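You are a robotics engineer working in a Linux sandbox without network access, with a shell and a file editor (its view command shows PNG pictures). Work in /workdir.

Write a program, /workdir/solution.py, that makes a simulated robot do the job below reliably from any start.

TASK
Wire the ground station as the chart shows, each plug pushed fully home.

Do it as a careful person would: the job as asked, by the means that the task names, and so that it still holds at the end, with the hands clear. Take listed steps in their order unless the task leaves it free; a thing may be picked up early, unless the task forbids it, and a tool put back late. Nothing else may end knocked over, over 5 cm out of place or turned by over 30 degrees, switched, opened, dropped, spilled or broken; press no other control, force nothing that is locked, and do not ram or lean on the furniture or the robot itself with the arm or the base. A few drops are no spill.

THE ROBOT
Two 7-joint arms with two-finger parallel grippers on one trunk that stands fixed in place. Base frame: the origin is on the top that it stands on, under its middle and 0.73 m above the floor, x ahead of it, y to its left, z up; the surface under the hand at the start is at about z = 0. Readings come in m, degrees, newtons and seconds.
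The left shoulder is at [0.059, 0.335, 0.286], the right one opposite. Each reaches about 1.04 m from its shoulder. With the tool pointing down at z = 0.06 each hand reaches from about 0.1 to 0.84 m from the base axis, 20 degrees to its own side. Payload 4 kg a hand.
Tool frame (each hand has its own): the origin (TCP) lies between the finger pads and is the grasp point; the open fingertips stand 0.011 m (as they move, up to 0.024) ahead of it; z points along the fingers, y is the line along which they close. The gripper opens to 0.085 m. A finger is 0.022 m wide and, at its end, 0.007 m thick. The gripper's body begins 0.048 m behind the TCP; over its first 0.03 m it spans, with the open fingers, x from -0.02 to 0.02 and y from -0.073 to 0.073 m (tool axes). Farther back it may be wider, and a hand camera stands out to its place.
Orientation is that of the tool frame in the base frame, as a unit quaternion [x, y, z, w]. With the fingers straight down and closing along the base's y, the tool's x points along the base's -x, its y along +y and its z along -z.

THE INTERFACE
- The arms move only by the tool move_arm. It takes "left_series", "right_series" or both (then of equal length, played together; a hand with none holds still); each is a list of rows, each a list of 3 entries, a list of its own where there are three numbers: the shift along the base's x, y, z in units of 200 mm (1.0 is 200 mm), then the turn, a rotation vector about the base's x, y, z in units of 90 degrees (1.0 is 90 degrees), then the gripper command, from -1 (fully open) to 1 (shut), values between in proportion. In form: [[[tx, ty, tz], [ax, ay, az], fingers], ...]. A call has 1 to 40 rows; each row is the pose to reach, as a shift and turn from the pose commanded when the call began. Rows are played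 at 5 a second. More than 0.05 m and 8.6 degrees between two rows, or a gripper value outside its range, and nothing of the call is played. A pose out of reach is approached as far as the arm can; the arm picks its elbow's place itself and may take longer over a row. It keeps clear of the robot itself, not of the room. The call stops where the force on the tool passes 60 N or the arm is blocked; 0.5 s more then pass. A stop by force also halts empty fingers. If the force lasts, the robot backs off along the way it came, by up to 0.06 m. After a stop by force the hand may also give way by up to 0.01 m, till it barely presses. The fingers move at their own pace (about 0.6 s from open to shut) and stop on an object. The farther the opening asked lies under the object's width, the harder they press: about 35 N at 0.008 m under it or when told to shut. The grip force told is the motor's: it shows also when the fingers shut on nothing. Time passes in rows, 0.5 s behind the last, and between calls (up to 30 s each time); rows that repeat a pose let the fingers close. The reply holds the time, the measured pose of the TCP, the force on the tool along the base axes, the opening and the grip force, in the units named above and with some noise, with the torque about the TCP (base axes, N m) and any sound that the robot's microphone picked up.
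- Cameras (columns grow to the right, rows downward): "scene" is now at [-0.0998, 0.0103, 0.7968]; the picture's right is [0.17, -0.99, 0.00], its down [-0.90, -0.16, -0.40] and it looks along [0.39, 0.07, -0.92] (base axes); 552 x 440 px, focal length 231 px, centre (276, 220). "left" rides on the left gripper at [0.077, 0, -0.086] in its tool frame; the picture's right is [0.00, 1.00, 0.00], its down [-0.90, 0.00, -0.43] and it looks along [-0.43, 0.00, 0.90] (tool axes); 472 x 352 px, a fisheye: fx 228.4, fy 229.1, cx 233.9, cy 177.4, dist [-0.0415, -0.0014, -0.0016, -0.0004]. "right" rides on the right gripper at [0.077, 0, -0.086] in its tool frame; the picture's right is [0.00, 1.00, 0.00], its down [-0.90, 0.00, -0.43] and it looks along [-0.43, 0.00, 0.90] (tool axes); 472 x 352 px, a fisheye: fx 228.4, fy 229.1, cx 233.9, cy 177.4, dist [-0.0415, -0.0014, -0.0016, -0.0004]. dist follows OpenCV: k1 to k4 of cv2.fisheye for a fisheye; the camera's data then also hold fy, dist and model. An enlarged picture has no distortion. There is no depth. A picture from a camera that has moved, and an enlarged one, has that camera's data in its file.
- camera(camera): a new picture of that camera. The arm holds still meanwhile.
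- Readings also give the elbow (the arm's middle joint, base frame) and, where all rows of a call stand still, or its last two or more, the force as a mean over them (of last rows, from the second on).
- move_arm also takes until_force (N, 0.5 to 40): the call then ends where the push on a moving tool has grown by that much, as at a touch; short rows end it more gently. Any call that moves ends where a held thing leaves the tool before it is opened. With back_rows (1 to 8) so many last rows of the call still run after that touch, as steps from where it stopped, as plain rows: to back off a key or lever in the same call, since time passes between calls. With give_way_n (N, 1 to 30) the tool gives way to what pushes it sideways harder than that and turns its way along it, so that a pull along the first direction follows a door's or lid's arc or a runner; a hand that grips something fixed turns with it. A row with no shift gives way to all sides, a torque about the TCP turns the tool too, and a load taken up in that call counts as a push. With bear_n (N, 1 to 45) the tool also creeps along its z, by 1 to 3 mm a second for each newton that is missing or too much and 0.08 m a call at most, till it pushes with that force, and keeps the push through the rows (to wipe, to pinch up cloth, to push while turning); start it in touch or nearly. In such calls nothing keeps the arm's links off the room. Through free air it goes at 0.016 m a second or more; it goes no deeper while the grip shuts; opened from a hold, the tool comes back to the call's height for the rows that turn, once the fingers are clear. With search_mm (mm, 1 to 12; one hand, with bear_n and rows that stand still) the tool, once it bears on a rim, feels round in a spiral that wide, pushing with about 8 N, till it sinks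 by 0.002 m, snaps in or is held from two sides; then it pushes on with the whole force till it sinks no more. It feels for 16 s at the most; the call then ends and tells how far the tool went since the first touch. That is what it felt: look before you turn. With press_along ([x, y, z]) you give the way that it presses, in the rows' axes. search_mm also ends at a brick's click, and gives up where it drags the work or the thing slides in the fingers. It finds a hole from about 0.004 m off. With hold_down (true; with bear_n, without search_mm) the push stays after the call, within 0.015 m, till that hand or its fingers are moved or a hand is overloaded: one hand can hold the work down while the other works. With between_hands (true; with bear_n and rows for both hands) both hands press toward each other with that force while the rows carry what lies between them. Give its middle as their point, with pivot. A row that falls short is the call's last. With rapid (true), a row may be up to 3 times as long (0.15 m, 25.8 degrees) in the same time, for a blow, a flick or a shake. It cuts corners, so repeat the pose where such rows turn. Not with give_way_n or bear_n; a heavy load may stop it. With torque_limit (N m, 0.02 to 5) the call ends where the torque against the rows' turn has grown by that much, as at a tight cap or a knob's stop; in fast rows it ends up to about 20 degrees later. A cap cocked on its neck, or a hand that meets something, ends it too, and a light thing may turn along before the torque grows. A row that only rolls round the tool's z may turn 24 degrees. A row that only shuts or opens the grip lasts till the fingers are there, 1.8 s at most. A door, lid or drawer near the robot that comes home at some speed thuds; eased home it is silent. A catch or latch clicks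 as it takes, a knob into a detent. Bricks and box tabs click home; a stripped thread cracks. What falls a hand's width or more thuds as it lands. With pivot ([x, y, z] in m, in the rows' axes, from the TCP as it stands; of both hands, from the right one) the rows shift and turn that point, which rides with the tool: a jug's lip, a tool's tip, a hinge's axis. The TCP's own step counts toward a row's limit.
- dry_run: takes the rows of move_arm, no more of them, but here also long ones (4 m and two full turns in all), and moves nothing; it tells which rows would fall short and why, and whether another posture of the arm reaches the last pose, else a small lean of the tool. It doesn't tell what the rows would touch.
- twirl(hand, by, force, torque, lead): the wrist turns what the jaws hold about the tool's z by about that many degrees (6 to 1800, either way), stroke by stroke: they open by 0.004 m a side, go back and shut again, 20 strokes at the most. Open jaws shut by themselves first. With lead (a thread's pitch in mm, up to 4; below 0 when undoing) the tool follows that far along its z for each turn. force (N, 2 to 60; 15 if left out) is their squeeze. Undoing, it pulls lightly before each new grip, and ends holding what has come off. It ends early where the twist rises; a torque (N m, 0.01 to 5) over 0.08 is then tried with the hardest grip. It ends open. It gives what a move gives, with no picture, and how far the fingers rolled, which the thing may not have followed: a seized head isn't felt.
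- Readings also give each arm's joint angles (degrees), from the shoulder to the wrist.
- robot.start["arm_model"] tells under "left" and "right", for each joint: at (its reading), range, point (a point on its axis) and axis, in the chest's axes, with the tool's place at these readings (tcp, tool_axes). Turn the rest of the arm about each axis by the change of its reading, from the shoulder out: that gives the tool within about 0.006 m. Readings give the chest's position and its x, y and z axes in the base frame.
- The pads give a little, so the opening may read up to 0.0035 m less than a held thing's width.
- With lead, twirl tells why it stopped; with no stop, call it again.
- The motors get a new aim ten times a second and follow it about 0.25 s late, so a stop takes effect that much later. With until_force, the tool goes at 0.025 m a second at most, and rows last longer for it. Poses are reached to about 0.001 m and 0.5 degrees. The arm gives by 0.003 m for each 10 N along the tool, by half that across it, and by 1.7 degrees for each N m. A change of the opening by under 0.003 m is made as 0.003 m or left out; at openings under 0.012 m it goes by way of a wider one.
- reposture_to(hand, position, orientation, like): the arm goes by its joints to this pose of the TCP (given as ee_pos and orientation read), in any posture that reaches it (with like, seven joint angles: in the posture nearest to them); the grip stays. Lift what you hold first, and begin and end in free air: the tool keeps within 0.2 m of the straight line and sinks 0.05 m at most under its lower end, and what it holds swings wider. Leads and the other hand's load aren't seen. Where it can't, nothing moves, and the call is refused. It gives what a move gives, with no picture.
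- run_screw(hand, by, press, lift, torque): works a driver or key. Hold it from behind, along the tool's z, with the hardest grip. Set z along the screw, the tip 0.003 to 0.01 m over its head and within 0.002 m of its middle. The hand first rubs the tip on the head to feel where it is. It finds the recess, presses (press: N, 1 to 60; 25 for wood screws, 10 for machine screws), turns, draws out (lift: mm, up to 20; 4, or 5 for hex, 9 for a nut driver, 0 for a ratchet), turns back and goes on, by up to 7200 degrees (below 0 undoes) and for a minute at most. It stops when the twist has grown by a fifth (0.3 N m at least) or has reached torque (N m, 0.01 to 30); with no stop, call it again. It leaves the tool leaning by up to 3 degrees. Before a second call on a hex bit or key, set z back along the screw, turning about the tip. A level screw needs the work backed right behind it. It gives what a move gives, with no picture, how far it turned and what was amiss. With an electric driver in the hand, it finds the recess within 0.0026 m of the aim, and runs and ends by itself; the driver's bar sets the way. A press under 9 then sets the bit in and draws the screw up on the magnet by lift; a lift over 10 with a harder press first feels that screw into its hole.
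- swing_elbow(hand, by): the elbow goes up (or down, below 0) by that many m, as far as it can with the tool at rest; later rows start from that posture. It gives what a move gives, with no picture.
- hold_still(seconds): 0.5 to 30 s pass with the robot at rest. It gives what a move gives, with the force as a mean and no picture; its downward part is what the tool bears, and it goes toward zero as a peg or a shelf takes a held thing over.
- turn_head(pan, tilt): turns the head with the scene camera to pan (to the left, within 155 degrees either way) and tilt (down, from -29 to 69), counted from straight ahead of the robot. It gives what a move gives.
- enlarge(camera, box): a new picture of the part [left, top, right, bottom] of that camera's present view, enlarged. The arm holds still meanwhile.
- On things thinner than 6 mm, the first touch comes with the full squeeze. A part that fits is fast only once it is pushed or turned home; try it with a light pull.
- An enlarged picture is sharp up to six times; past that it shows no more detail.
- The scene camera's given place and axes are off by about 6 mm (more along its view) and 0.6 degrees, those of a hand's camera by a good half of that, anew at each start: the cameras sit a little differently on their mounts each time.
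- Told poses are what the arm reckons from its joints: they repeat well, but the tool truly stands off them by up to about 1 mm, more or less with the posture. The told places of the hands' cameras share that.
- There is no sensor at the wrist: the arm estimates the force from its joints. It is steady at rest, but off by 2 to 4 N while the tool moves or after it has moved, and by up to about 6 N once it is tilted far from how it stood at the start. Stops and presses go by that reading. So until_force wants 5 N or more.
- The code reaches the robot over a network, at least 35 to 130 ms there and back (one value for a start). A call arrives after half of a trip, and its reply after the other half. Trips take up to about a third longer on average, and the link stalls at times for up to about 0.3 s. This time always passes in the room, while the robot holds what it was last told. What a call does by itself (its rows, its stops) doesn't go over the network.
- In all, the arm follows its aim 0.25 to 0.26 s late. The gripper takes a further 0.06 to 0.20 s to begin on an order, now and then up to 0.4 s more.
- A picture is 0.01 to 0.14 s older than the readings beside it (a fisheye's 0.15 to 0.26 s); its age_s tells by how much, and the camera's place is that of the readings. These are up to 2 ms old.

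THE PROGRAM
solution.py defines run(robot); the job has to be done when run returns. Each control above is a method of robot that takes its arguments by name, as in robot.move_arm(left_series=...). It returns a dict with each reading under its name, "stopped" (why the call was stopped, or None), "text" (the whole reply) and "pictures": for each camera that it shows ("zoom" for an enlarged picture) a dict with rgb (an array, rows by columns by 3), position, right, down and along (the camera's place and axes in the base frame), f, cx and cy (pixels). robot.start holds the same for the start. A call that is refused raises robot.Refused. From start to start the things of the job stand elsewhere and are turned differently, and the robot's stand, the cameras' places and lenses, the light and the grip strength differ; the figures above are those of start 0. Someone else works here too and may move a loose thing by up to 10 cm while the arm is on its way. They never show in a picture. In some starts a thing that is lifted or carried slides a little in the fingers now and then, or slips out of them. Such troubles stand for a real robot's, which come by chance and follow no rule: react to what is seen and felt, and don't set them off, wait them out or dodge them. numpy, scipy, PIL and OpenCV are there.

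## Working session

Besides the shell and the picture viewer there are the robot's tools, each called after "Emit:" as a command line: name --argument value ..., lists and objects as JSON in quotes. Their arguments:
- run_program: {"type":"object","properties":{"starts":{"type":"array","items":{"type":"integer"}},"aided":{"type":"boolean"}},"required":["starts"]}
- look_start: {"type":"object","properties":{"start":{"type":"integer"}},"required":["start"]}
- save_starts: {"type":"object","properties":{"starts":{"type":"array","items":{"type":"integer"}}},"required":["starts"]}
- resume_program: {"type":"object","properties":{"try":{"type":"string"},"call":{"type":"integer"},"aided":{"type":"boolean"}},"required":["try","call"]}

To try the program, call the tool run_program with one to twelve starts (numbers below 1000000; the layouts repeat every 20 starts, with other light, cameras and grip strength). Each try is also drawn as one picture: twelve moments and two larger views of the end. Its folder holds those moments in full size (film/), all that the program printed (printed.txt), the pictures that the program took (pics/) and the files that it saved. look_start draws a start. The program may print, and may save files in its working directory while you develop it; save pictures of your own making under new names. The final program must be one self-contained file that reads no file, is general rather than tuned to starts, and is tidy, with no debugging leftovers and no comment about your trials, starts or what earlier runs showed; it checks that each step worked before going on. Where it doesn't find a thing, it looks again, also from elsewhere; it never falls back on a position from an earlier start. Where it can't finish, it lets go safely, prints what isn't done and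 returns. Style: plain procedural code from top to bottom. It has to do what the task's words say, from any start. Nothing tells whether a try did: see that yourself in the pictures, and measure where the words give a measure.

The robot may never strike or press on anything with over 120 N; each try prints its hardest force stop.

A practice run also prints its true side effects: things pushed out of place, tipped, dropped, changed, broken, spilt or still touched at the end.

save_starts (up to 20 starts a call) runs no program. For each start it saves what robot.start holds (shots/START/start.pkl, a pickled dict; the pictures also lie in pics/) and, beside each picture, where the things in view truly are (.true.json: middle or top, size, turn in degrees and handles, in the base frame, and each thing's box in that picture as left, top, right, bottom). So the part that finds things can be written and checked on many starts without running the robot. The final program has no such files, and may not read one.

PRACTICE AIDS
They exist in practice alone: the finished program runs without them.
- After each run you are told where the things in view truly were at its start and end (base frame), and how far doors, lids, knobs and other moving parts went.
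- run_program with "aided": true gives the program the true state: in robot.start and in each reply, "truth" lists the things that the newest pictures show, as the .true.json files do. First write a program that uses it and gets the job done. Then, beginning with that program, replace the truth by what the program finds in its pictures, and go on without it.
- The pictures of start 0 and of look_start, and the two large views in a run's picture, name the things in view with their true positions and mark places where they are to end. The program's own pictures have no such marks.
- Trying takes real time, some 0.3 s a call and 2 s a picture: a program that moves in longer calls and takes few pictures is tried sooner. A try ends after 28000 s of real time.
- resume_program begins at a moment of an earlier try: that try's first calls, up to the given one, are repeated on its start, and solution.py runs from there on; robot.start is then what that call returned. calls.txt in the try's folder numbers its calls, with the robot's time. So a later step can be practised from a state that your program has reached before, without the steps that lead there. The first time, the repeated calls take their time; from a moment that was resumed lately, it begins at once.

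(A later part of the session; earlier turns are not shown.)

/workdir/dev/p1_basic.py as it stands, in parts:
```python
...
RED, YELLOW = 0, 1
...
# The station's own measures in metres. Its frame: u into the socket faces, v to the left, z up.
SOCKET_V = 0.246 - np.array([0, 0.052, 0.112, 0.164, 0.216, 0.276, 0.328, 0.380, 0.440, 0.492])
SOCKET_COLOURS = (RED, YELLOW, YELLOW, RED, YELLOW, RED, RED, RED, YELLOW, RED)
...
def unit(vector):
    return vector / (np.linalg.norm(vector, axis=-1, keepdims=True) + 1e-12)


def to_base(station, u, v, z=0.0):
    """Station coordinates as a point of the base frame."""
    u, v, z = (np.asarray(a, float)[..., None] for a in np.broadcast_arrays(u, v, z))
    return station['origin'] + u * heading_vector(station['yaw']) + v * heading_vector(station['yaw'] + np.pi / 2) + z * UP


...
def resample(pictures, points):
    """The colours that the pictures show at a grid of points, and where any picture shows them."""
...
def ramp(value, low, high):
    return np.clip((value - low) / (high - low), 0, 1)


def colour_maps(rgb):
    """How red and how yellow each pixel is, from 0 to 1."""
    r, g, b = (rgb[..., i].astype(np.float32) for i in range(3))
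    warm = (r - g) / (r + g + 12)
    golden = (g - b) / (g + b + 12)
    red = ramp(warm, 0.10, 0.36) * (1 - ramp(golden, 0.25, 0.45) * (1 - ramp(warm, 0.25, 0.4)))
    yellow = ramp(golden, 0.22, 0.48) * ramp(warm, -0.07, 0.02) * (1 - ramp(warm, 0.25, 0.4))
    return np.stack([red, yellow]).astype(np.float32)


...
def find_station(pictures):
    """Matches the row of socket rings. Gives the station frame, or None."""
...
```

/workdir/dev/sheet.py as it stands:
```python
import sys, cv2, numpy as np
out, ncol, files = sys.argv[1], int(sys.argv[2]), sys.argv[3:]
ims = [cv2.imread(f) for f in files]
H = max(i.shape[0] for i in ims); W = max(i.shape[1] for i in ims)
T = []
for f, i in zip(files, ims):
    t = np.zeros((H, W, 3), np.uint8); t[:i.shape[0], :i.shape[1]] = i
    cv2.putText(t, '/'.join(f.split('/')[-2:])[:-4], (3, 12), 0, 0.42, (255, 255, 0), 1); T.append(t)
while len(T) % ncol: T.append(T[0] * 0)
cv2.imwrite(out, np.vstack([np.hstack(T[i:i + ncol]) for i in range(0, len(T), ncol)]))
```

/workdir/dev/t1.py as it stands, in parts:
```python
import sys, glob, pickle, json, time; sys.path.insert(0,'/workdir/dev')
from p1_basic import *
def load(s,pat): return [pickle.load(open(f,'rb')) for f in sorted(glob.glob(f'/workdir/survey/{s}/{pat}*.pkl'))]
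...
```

View /workdir/tmp/m0.png

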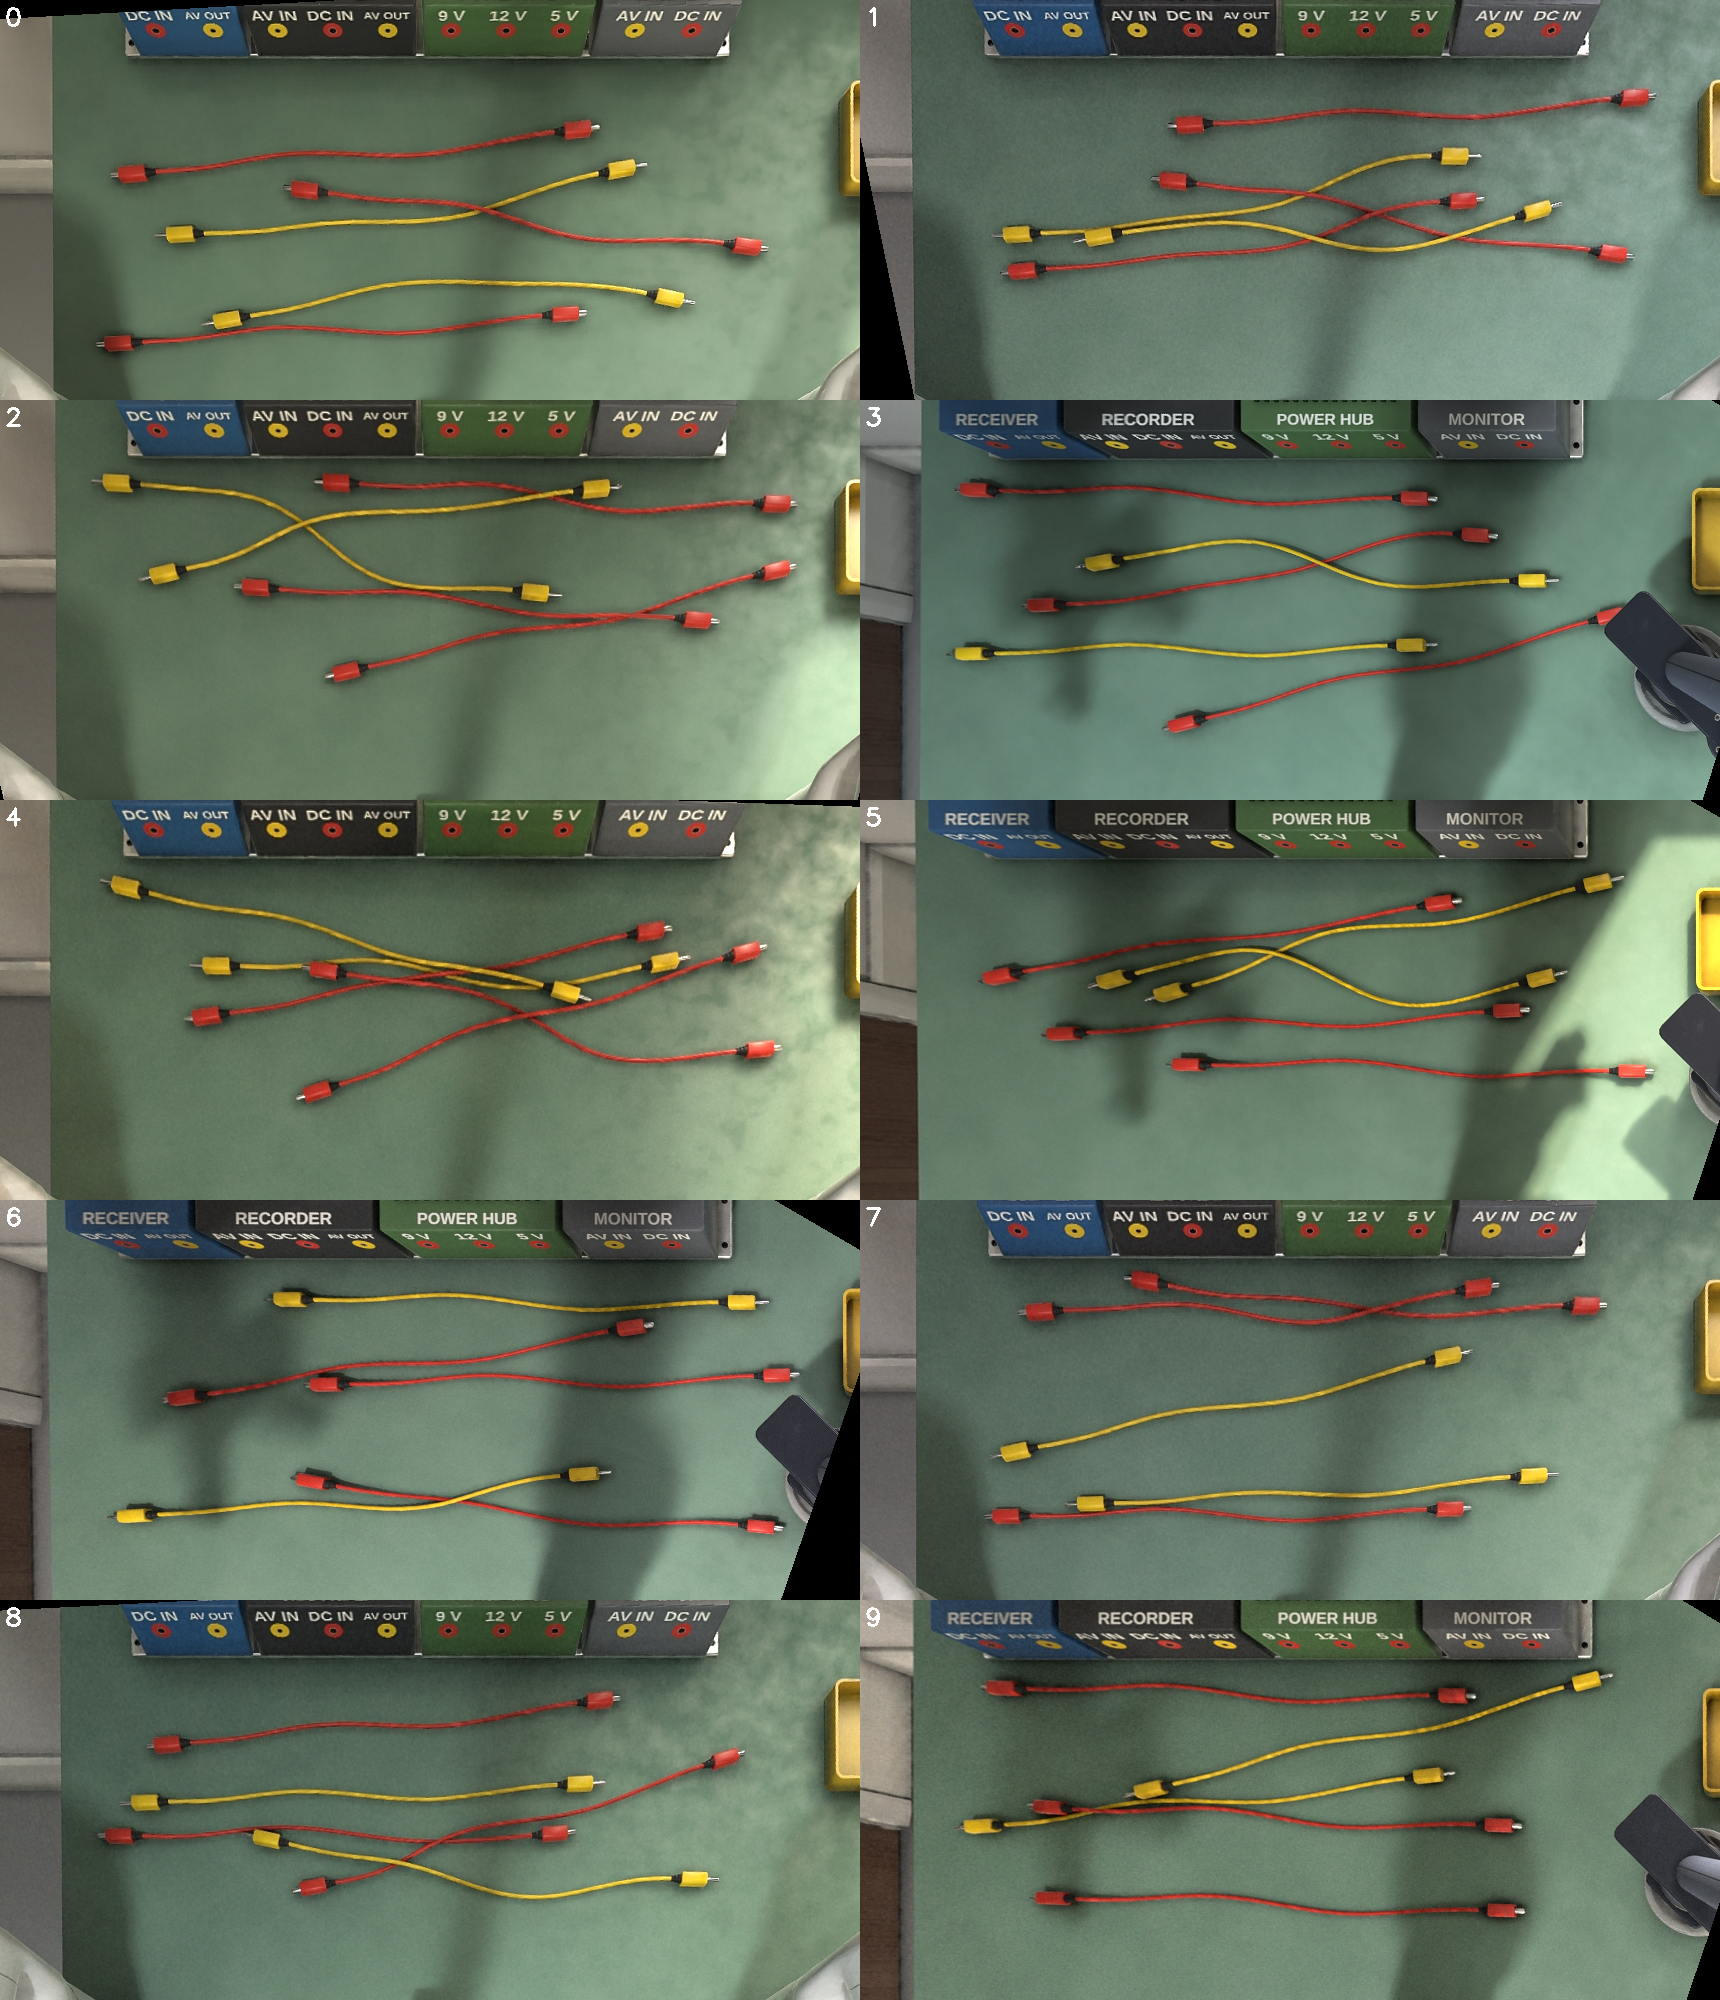

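View /workdir/tmp/m1.png

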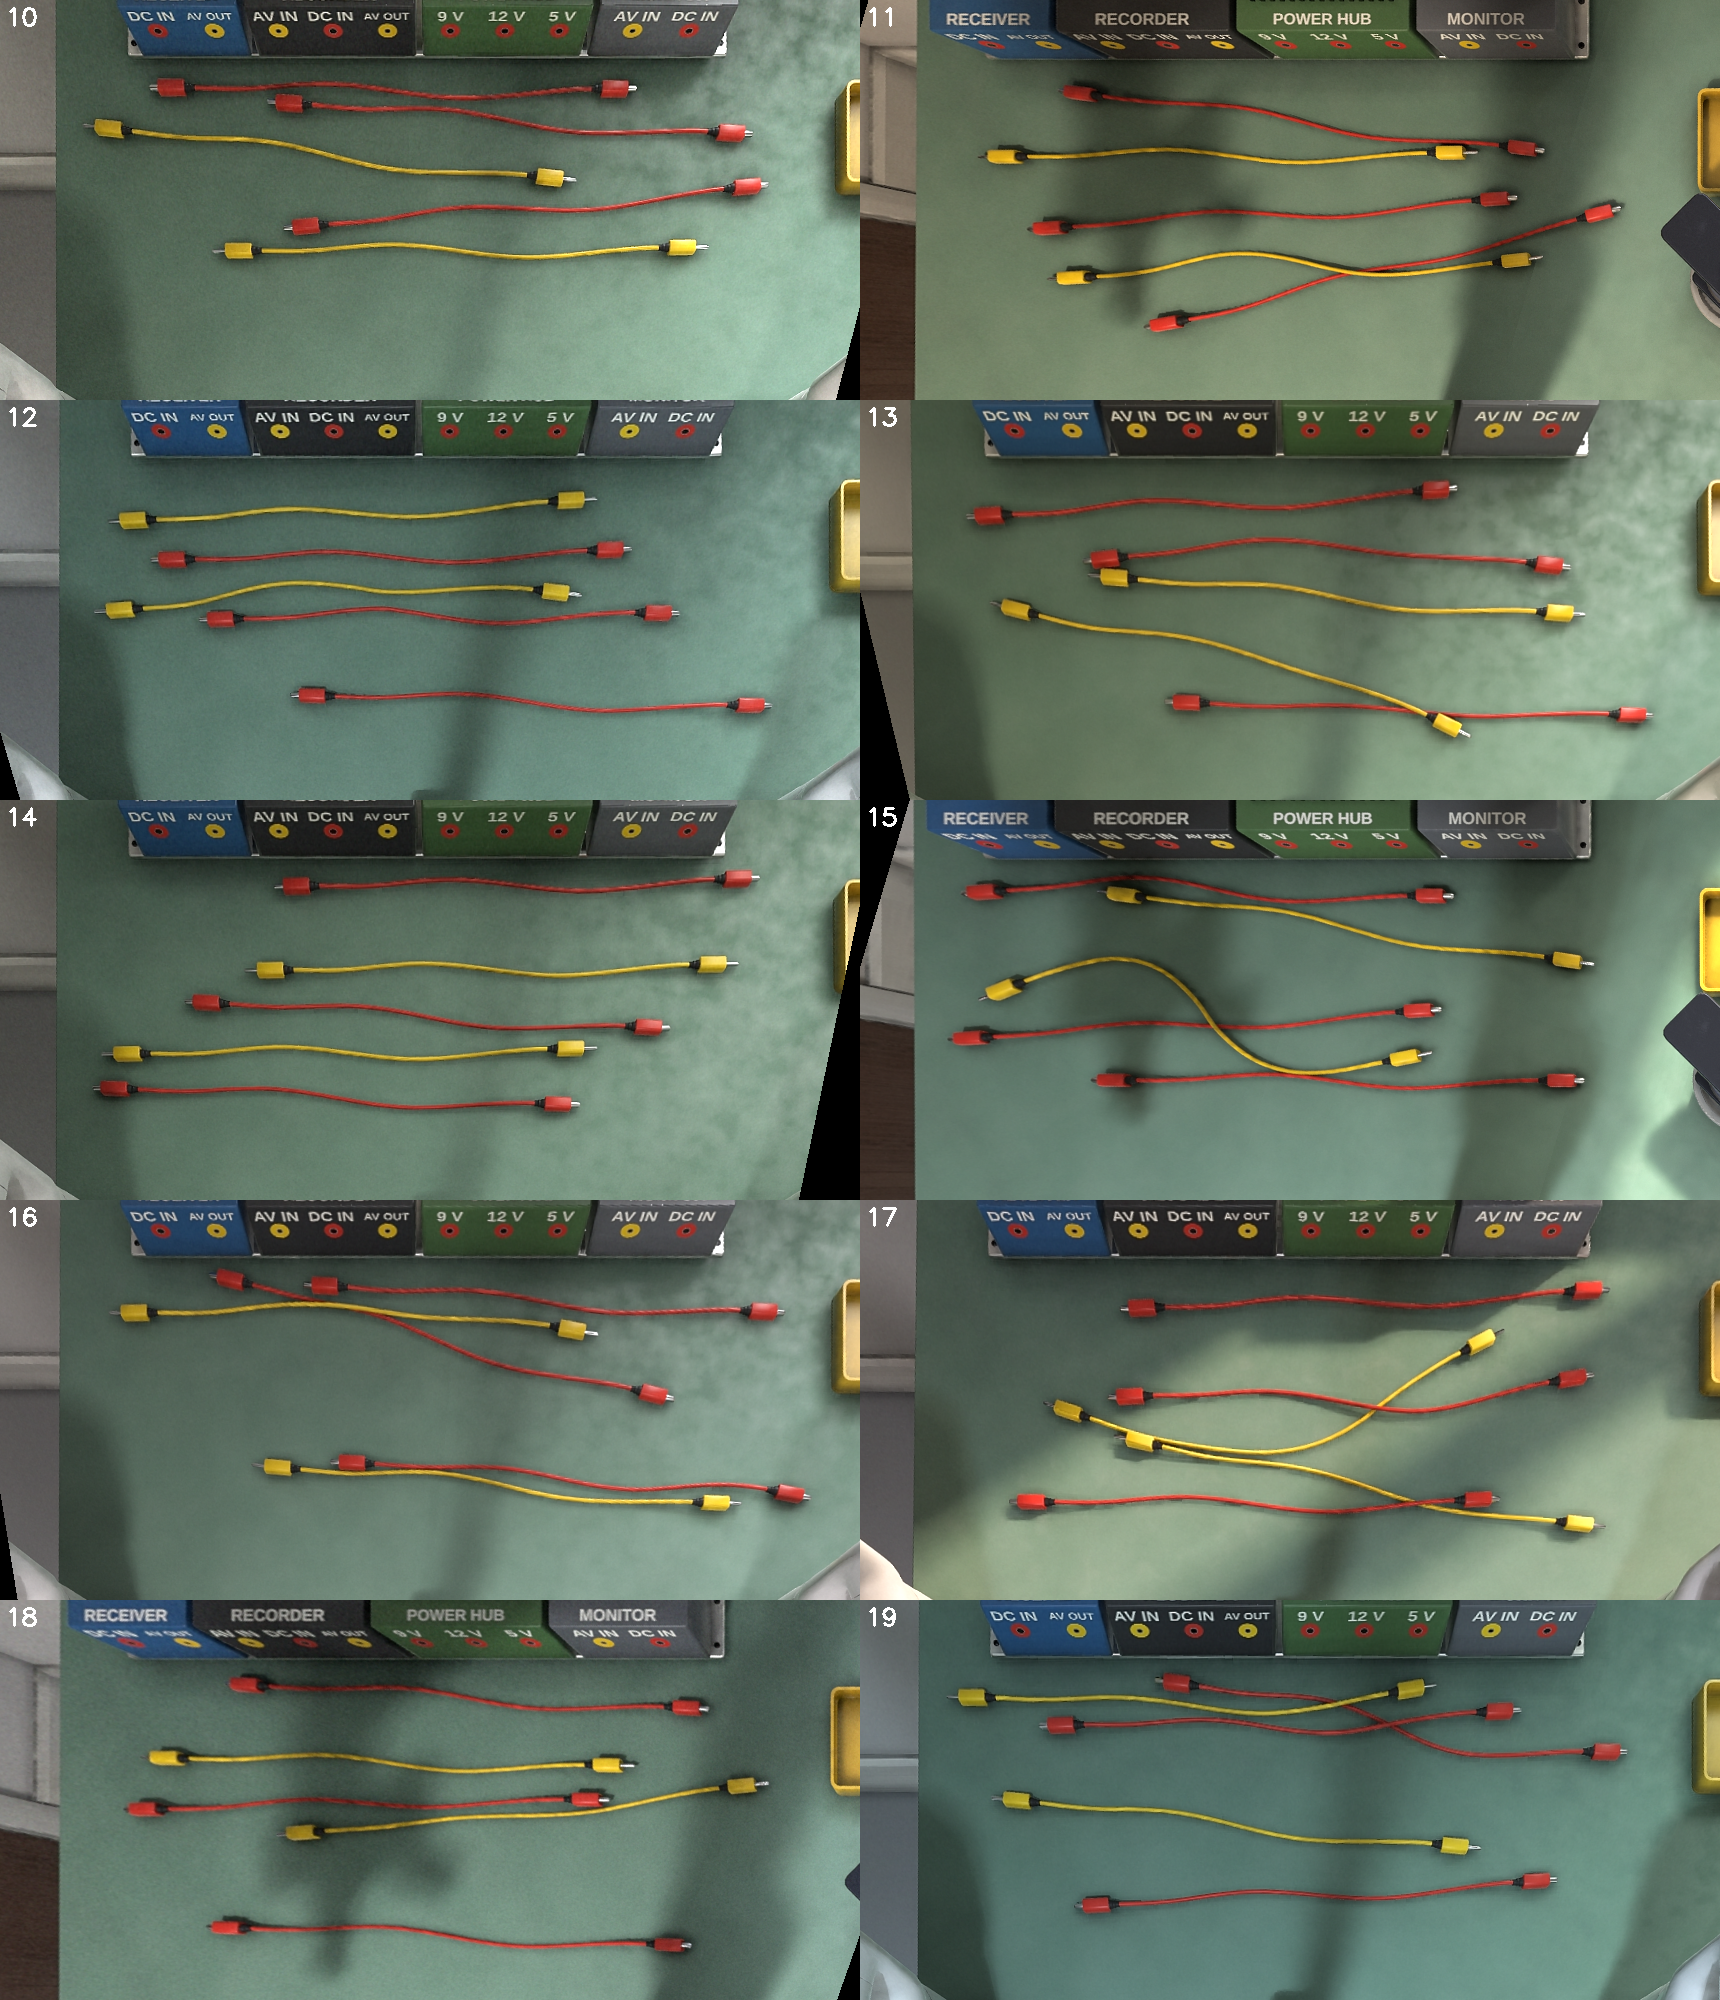

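```bash
cd /workdir && cat runs/007_start0/solution.py && cat tmp/ba.py && python dev/sheet.py tmp/a.png 4 runs/010_start16/g*.png runs/010_start16/i*.png runs/005_start0/z00.png runs/005_start0/z05.png
```

```text
import sys; sys.path.insert(0, '/workdir/dev')
from lib import *
def G(w): return 1 - 2 * w / 0.085
def tiles(a, p, pts, mmpp, name):
    pts = np.array(pts); uv = proj(p, pts)
    lo = np.maximum(uv.min(0), 0); hi = np.minimum(uv.max(0), [551, 439])
    dist = (pts.mean(0) - p['position']) @ p['along']
    zoom = min(6, dist / (mmpp * 1e-3) / p['f'])
    size = np.array([552, 440]) / zoom
    n = np.maximum(1, np.ceil((hi - lo) / size - 0.15)).astype(int)
    size = np.array([552, 440]) * ((hi - lo) / n / [552, 440]).max() + 2
    k = 0
    for i in range(n[0]):
        for j in range(n[1]):
            c = lo + (hi - lo) * (np.array([i, j]) + 0.5) / n
            c = np.clip(c, size / 2, [552, 440] - size / 2)
            a.zoom('scene', [*(c - size / 2), *(c + size / 2)], f'{name}{k}'); k += 1
def run(robot):
    a = Arm(robot)
    T = robot.start['truth']
    pl = np.array([t['centre'] for t in T if 'plug' in t['name']])
    ch = [t for t in T if 'chart' in t['name']]
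    yaw = ch[0]['yaw'] + 90 if ch else 0
    turned = yaw < -20
    a.upd(robot.turn_head(pan=10, tilt=60))
    p = a.cam('scene', 'first')
    tiles(a, p, [[0.22, -0.4, 0.04], [0.22, 0.5, 0.04], [0.8, 0.5, 0.04], [0.8, -0.4, 0.04]], 1.2, 'find')
    pl_, Rl = a.pose('left'); pr_, Rr = a.pose('right')
    a.go('left', ([0.30, 0.55, 0.26], tool(40), G(0.012)))
    if turned: a.go('right', ([0.22, -0.17, 0.28], tool(-20), G(0.012)))
    else: a.go('right', ([0.30, -0.52, 0.26], tool(-40), G(0.012)))
    print(a.r['left_elbow'], a.r['right_elbow'])
    a.zoom('left', [194, 170, 274, 250], 'fl'); a.zoom('right', [194, 170, 274, 250], 'fr')
    c = pl.mean(0)
    a.upd(robot.turn_head(pan=float(np.degrees(np.arctan2(c[1], c[0] + 0.1))), tilt=60))
    p = a.cam('scene', 'full')
    u = np.array([np.cos(np.radians(yaw)), np.sin(np.radians(yaw)), 0]); v = np.array([-u[1], u[0], 0])
    cc = np.array(ch[0]['centre']) if ch else np.array([0.645, 0, 0.133])
    tiles(a, p, [cc + u * du + v * dv + [0, 0, dz] for dv in (-0.24, 0.24) for du, dz in ((-0.09, -0.13), (0.09, 0.14))], 1.2, 'chart')
    o = cc - 0.17 * u; o[2] = 0
    tiles(a, p, [o + u * du + v * dv for dv in (-0.42, 0.42) for du in (-0.36, 0.05)], 0.85, 'table')
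import sys; sys.path.insert(0,'/workdir/dev')
from lib import *
from scipy.optimize import least_squares
np.set_printoptions(precision=4,suppress=True,linewidth=150)
obs=[]
for k in range(12):
    p=pickle.load(open(f'runs/005_start0/z{k:02d}.pkl','rb'))
    if k==0: print({a:b for a,b in p.items() if a!='rgb'})
    im=p['rgb'].astype(float); R,G,B=im[...,0],im[...,1],im[...,2]
    m=((R-B)>0.55*R)&(R>90)
    cs,h=cv2.findContours(m.astype(np.uint8),cv2.RETR_CCOMP,cv2.CHAIN_APPROX_NONE)
    for c,hh in zip(cs,h[0]):
        if hh[3]<0 and hh[2]>=0 and cv2.contourArea(c)>800:
            x,y,w,h_=cv2.boundingRect(c)
            if x<1 or x+w>470 or w>100 or y+h_>400: continue
            c=c[:,0].astype(float)
            d=ray(p,c); t=(0.485-p['position'][0])/d[:,0]; Q=p['position']+d*t[:,None]
            (cy,cz),(a,b),_=cv2.fitEllipse((Q[:,1:]*1000).astype(np.float32))
            uv=proj(p,[0.485,cy/1000,cz/1000])
            obs.append((k,p,uv,cy/1000,cz/1000,a,b))
            print(k,uv,round(cy,1),round(cz,1),round(a,1),round(b,1))
ys=[]
for o in sorted(obs,key=lambda o:-o[3]):
    if not ys or ys[-1]-o[3]>0.025: ys.append(o[3])
ys=np.array(ys); print(ys)
def res(x):
    r=[]
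    for k,p,uv,cy,cz,a,b in obs:
        i=np.argmin(abs(ys-cy)); q=dict(p); T=Rot.from_quat(p['left_quat'])
        dR=T*Rot.from_rotvec(x[3:6])*T.inv()
        q['position']=p['position']+T.apply(x[:3])
        for n in ('right','down','along'): q[n]=dR.apply(p[n])
        P=x[6+3*i:9+3*i]
        r+=list((proj(q,P)-uv)/p['f']*np.linalg.norm(P-p['position'])*1000)
    return np.array(r+list(x[:3]/0.003*0.3)+list(x[3:6]/0.006*0.3))
x0=np.r_[np.zeros(6),np.array([[0.485,y,0.03] for y in ys]).ravel()]
s=least_squares(res,x0,x_scale=0.001)
print(s.x[:3]*1000,np.degrees(s.x[3:6])); print(s.x[6:].reshape(-1,3)); print(np.diff(s.x[7::3])); print(s.fun.round(2))
```

View /workdir/tmp/a.png

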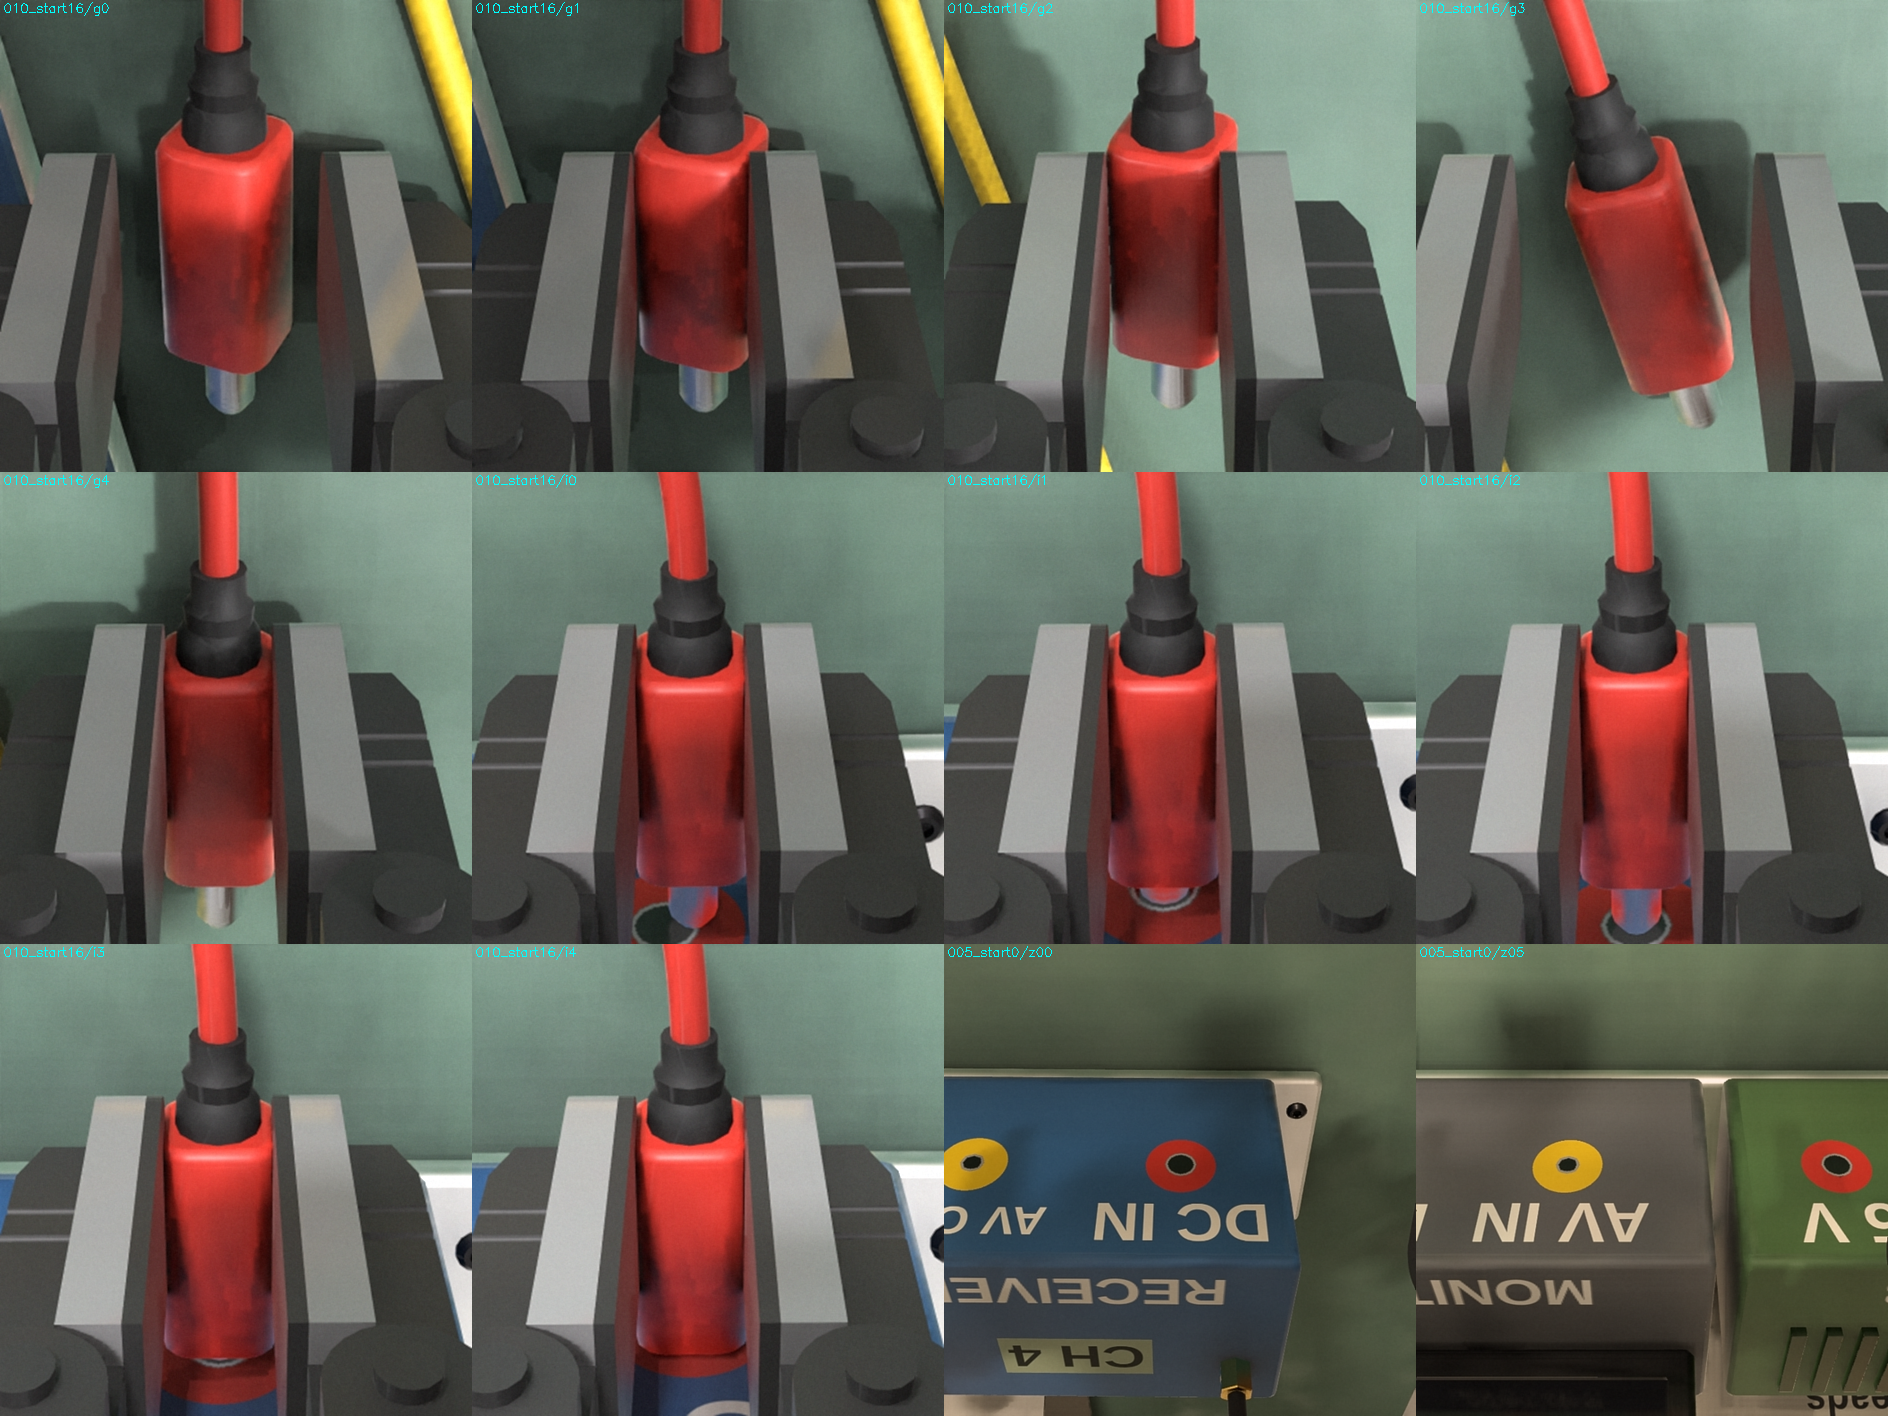

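```bash
cd /workdir && python dev/sheet.py tmp/a.png 3 survey/0/chart0.png survey/3/chart0.png survey/17/chart0.png survey/0/full.png survey/6/full.png survey/15/chart0.png && cat runs/009_start3/solution.py | head -60
```

```text
import sys; sys.path.insert(0, '/workdir/dev')
from lib import *
def G(w): return 1 - 2 * w / 0.085
def wrap(a): return (a + 180) % 360 - 180
def flip(a, robot, h):
    p, R = a.pose(h); J = a.r[h + '_joint angles']
    like = J[:4] + [wrap(J[4] + 180), -J[5], wrap(J[6] + 180)]
    try:
        r = a.upd(robot.reposture_to(hand=h, position=p.tolist(), orientation=R.as_quat().tolist(), like=like))
        print('flip', h, J, r[h + '_joint angles'], r['time_s'], r['stopped']); return True
    except robot.Refused as e:
        print('refused', J, e); return False
def run(robot):
    a = Arm(robot); sys.stdout = open('log.txt', 'w', buffering=1)
    print(a.r['left_joint angles'], a.r['right_joint angles'])
    turned = a.r['left_ee_pos'][1] > 0.4
    Y = -45 if turned else 0
    if turned: a.go('right', ([0.22, -0.17, 0.28], tool(-20), G(0.012)))
    else: a.go('right', ([0.30, -0.52, 0.26], tool(-40), G(0.012)))
    a.go('left', ([0.35, 0.42, 0.25], tool(40 if not turned else 0), G(0.012)))
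    if not flip(a, robot, 'left'):
        a.go('left', ([0.33, 0.40, 0.13], a.pose('left')[1]))
        flip(a, robot, 'left')
    if turned: P = [(0.53, 0.49, 45), (0.61, 0.31, -45), (0.32, 0.06, -135), (0.26, -0.03, -45), (0.15, 0.04, -135), (0.45, 0.15, -45), (0.35, 0.39, 45), (0.42, 0.11, -45)]
    else: P = [(0.35, 0.3, 90), (0.44, 0.26, 0), (0.3, -0.15, -90), (0.44, -0.2, 0), (0.25, 0.1, 90), (0.44, 0.1, 0), (0.3, 0.25, -90), (0.44, 0.2, 0)]
    for x, y, yaw in P:
        a.go('left', ([x, y, 0.12], tool(yaw)), ([x, y, 0.07], tool(yaw)))
        print('      elbow', a.r['left_elbow'], a.r["left joints allow a turn about the tool's z of"])
    a.go('left', ([0.30, 0.55, 0.26], tool(40)))
    print('      elbow', a.r['left_elbow'])
    p, R = a.pose('left')
    rows = [[((np.array(q) - p) / 0.2).tolist(), ((Q * R.inv()).as_rotvec() / (np.pi / 2)).tolist(), 0] for q, Q in [([0.3, 0.3, 0.1], tool(90)), ([0.19, 0.31, 0.025], tool(90)), ([0.3, 0.2, 0.1], tool(170)), ([0.3, 0.2, 0.1], tool(210)), ([0.45, -0.3, 0.06], tool(0))]]
    r = robot.dry_run(left_series=rows); print(r)
```

View /workdir/tmp/a.png

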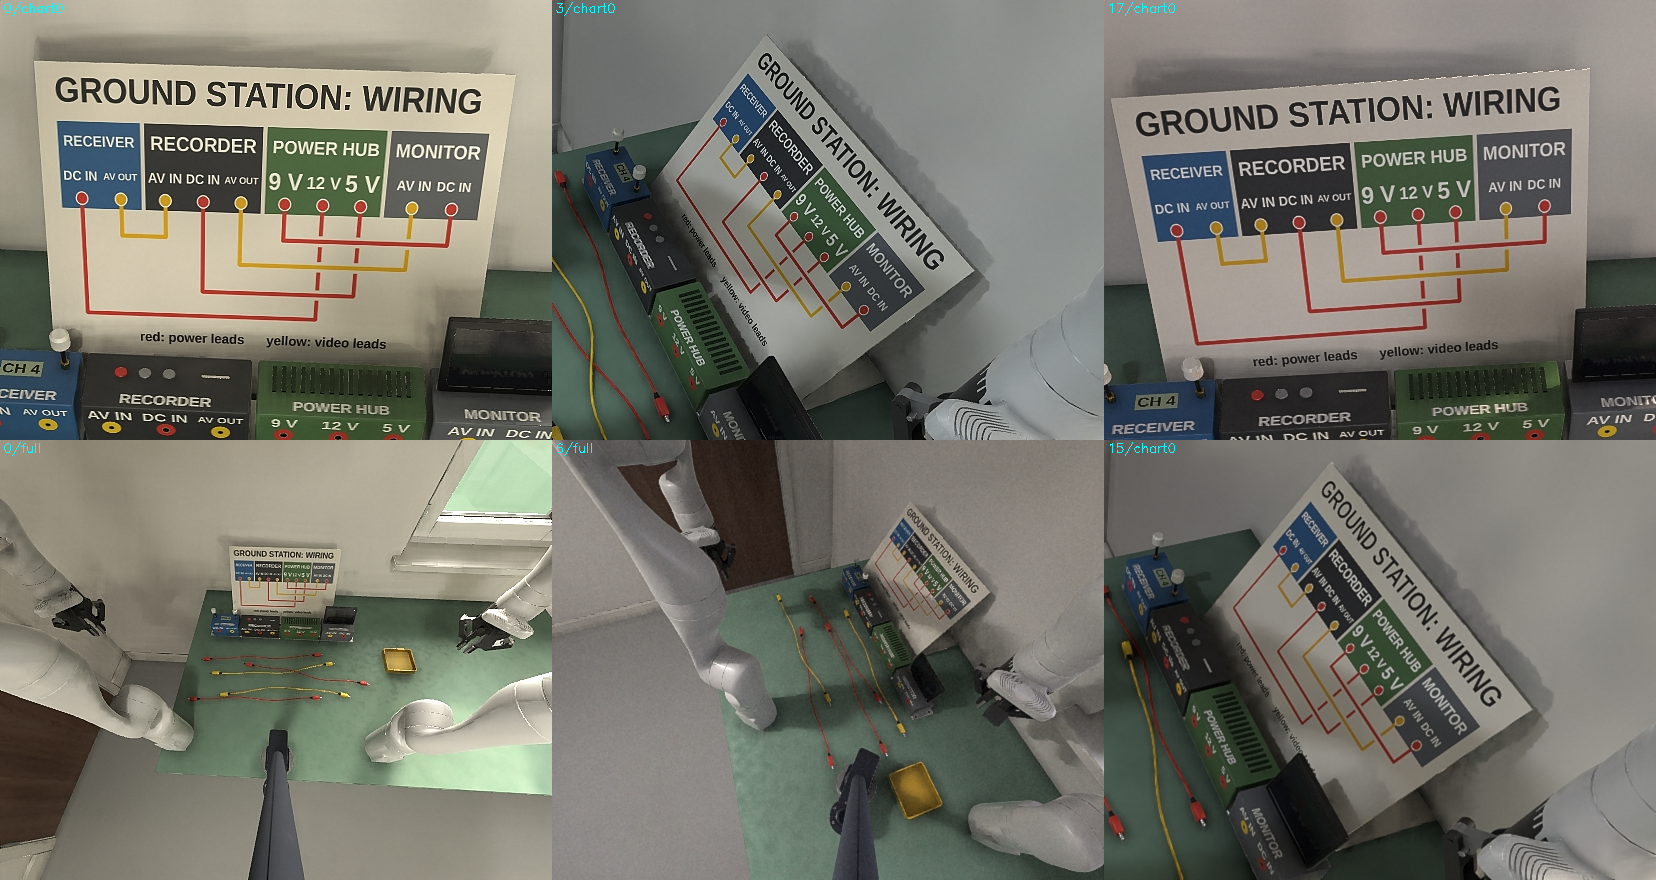

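```bash
cd /workdir && python - <<'E'
s=open('dev/p1_basic.py').read()
s=s.replace("SOCKET_V = 0.246 - np.array([0, 0.052, 0.112, 0.164, 0.216, 0.276, 0.328, 0.380, 0.440, 0.492])","SOCKET_V = 0.253 - np.array([0, 0.054, 0.115, 0.167, 0.219, 0.279, 0.331, 0.383, 0.4525, 0.5065])")
open('dev/p1_basic.py','w').write(s)
E
cat > dev/p2_chart.py <<'E'


# ---------------------------------------------------------------- the chart

def pairings(items):
    """Every way to group the items in twos."""
    if not items:
        yield []
    for k in range(1, len(items)):
        for rest in pairings(items[1:k] + items[k + 1:]):
            yield [(items[0], items[k])] + rest


def chart_plane(station, step):
    """A grid over the leaning plane behind the station in which the chart stands."""
    height, v = np.meshgrid(np.arange(0.33, 0.0, -step), np.arange(0.36, -0.36, -step), indexing='ij')
    return to_base(station, 0.085 + 0.56 * height, v, 0.83 * height)


def chart_terminals(maps):
    """The ten dots of the chart from left to right, as column and row, or None."""
    dots = []
    for colour in (RED, YELLOW):
        mask = cv2.morphologyEx((maps[colour] > 0.4).astype(np.uint8), cv2.MORPH_OPEN, disc(2.6))
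        _, _, stats, centres = cv2.connectedComponentsWithStats(mask)
        dots += [(*centre, colour) for centre, area in zip(centres[1:], stats[1:, 4]) if area < 160]
    dots = np.array(sorted(dots)).reshape(-1, 3)
    for a, b in itertools.combinations(dots, 2):
        if b[0] - a[0] > 200:
            off_line = np.abs(dots[:, 1] - np.interp(dots[:, 0], [a[0], b[0]], [a[1], b[1]]))
            row = dots[(off_line < 4) & (dots[:, 0] >= a[0]) & (dots[:, 0] <= b[0])]
            if tuple(row[:, 2]) == SOCKET_COLOURS:
                return row[:, :2]
    return None


def read_chart(pictures, station):
    """The pairs of sockets that the chart's U-shaped lines join, or None."""
    maps = colour_maps(resample(pictures, chart_plane(station, 0.001))[0])
    terminals = chart_terminals(maps)
    if terminals is None:
        return None
    ink = [cv2.dilate(ramp(m, 0.1, 0.5), disc(2.5)) for m in maps]
    along = unit(terminals[-1] - terminals[0])
    depths = np.arange(16, 150, 2)[:, None, None]
    share = np.linspace(0, 1, 40)[:, None]

    def inked(colour, starts, ends):
        points = starts + (ends - starts) * share
        return ndimage.map_coordinates(ink[colour], [points[..., 1], points[..., 0]], order=1).mean(-1)

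    best, best_score = None, 0.0
    for shear in np.arange(-0.12, 0.121, 0.015):
        down = np.array([-along[1], along[0]]) + shear * along
        scores = {}
        for i, j in itertools.combinations(range(len(terminals)), 2):
            colour = SOCKET_COLOURS[i]
            if SOCKET_COLOURS[j] == colour:
                a, b = terminals[i] + depths * down, terminals[j] + depths * down
                legs = np.minimum(inked(colour, terminals[i], a), inked(colour, terminals[j], b))
                overshoot = np.maximum(inked(colour, a + 7 * down, a + 15 * down), inked(colour, b + 7 * down, b + 15 * down))
                scores[i, j] = np.max(np.minimum(legs, inked(colour, a, b)) - 0.5 * overshoot)
        pairs = []
        for colour in (RED, YELLOW):
            sockets = [i for i, c in enumerate(SOCKET_COLOURS) if c == colour]
            pairs += max(pairings(sockets), key=lambda group: sum(scores[pair] for pair in group))
        score = min(scores[pair] for pair in pairs)
        if score > max(best_score, 0.6):
            best, best_score = sorted(pairs), score
    return best
E
python - <<'E'
s=open('/workdir/dev/p1_basic.py').read()
s=s.replace('''def colour_maps(rgb):''','''def disc(radius):
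    span = np.arange(-int(radius), int(radius) + 1)
    return (np.hypot(*np.meshgrid(span, span)) <= radius).astype(np.uint8)


def colour_maps(rgb):''')
open('/workdir/dev/p1_basic.py','w').write(s)
E
cat > dev/build.py <<'E'
"""build.py [dev]: joins the parts into dev/core.py; 'dev' or 'final' also writes solution.py"""
import glob, sys
text = ''.join(open(f).read() for f in sorted(glob.glob('/workdir/dev/p[0-9]_*.py')))
open('/workdir/dev/core.py', 'w').write(text)
if 'final' in sys.argv: open('/workdir/solution.py', 'w').write(text)
if 'dev' in sys.argv: open('/workdir/solution.py', 'w').write(text + '\n\n' + open('/workdir/dev/hooks.py').read())
E
python dev/build.py && sed -i 's/from p1_basic import/from core import/' dev/t1.py && cat > dev/t2.py <<'E'
import sys; sys.path.insert(0,'/workdir/dev')
from t1 import *
for s in range(20):
    st=find_station(load(s,'table')); t=time.time()
    print(s,len(st['seen']),len(find_station(load(s,'find'))['seen']),read_chart(load(s,'chart'),st),'%.2f'%(time.time()-t))
E
python dev/t2.py
```

```text
0 10 10 [(0, 6), (1, 2), (3, 7), (4, 8), (5, 9)] 0.34
1 10 10 [(0, 6), (1, 2), (3, 7), (4, 8), (5, 9)] 0.32
2 10 10 [(0, 6), (1, 2), (3, 7), (4, 8), (5, 9)] 0.31
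3 10 9 [(0, 6), (1, 2), (3, 7), (4, 8), (5, 9)] 0.33
4 10 10 [(0, 6), (1, 2), (3, 7), (4, 8), (5, 9)] 0.32
5 10 9 [(0, 6), (1, 2), (3, 7), (4, 8), (5, 9)] 0.33
6 10 9 None 0.32
7 10 10 [(0, 6), (1, 2), (3, 7), (4, 8), (5, 9)] 0.32
8 10 10 [(0, 6), (1, 2), (3, 7), (4, 8), (5, 9)] 0.33
9 10 9 None 0.35
10 10 10 [(0, 6), (1, 2), (3, 7), (4, 8), (5, 9)] 0.32
11 10 9 [(0, 6), (1, 2), (3, 7), (4, 8), (5, 9)] 0.32
12 10 10 [(0, 6), (1, 2), (3, 7), (4, 8), (5, 9)] 0.34
13 10 10 [(0, 6), (1, 2), (3, 7), (4, 8), (5, 9)] 0.31
14 10 10 [(0, 6), (1, 2), (3, 7), (4, 8), (5, 9)] 0.32
15 10 9 None 0.34
16 10 10 [(0, 6), (1, 2), (3, 7), (4, 8), (5, 9)] 0.35
17 10 10 [(0, 6), (1, 2), (3, 7), (4, 8), (5, 9)] 0.32
18 10 9 None 0.35
19 10 10 [(0, 6), (1, 2), (3, 7), (4, 8), (5, 9)] 0.36
```

```bash
cd /workdir && cat > tmp/t.py <<'E'
import sys; sys.path.insert(0,'/workdir/dev')
from t1 import *
ims=[]
for s in (0,3,6,9,15,18):
    st=find_station(load(s,'table'))
    im=resample(load(s,'chart'),chart_plane(st,0.001))[0]
    m=colour_maps(im); T=chart_terminals(m); print(s,None if T is None else len(T))
    ims.append(im[...,::-1].astype(np.uint8))
cv2.imwrite('tmp/a.png',np.vstack([np.hstack(ims[i:i+2]) for i in (0,2,4)]))
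E
python tmp/t.py
```

```text
0 10
3 10
6 10
9 10
15 10
18 10
```

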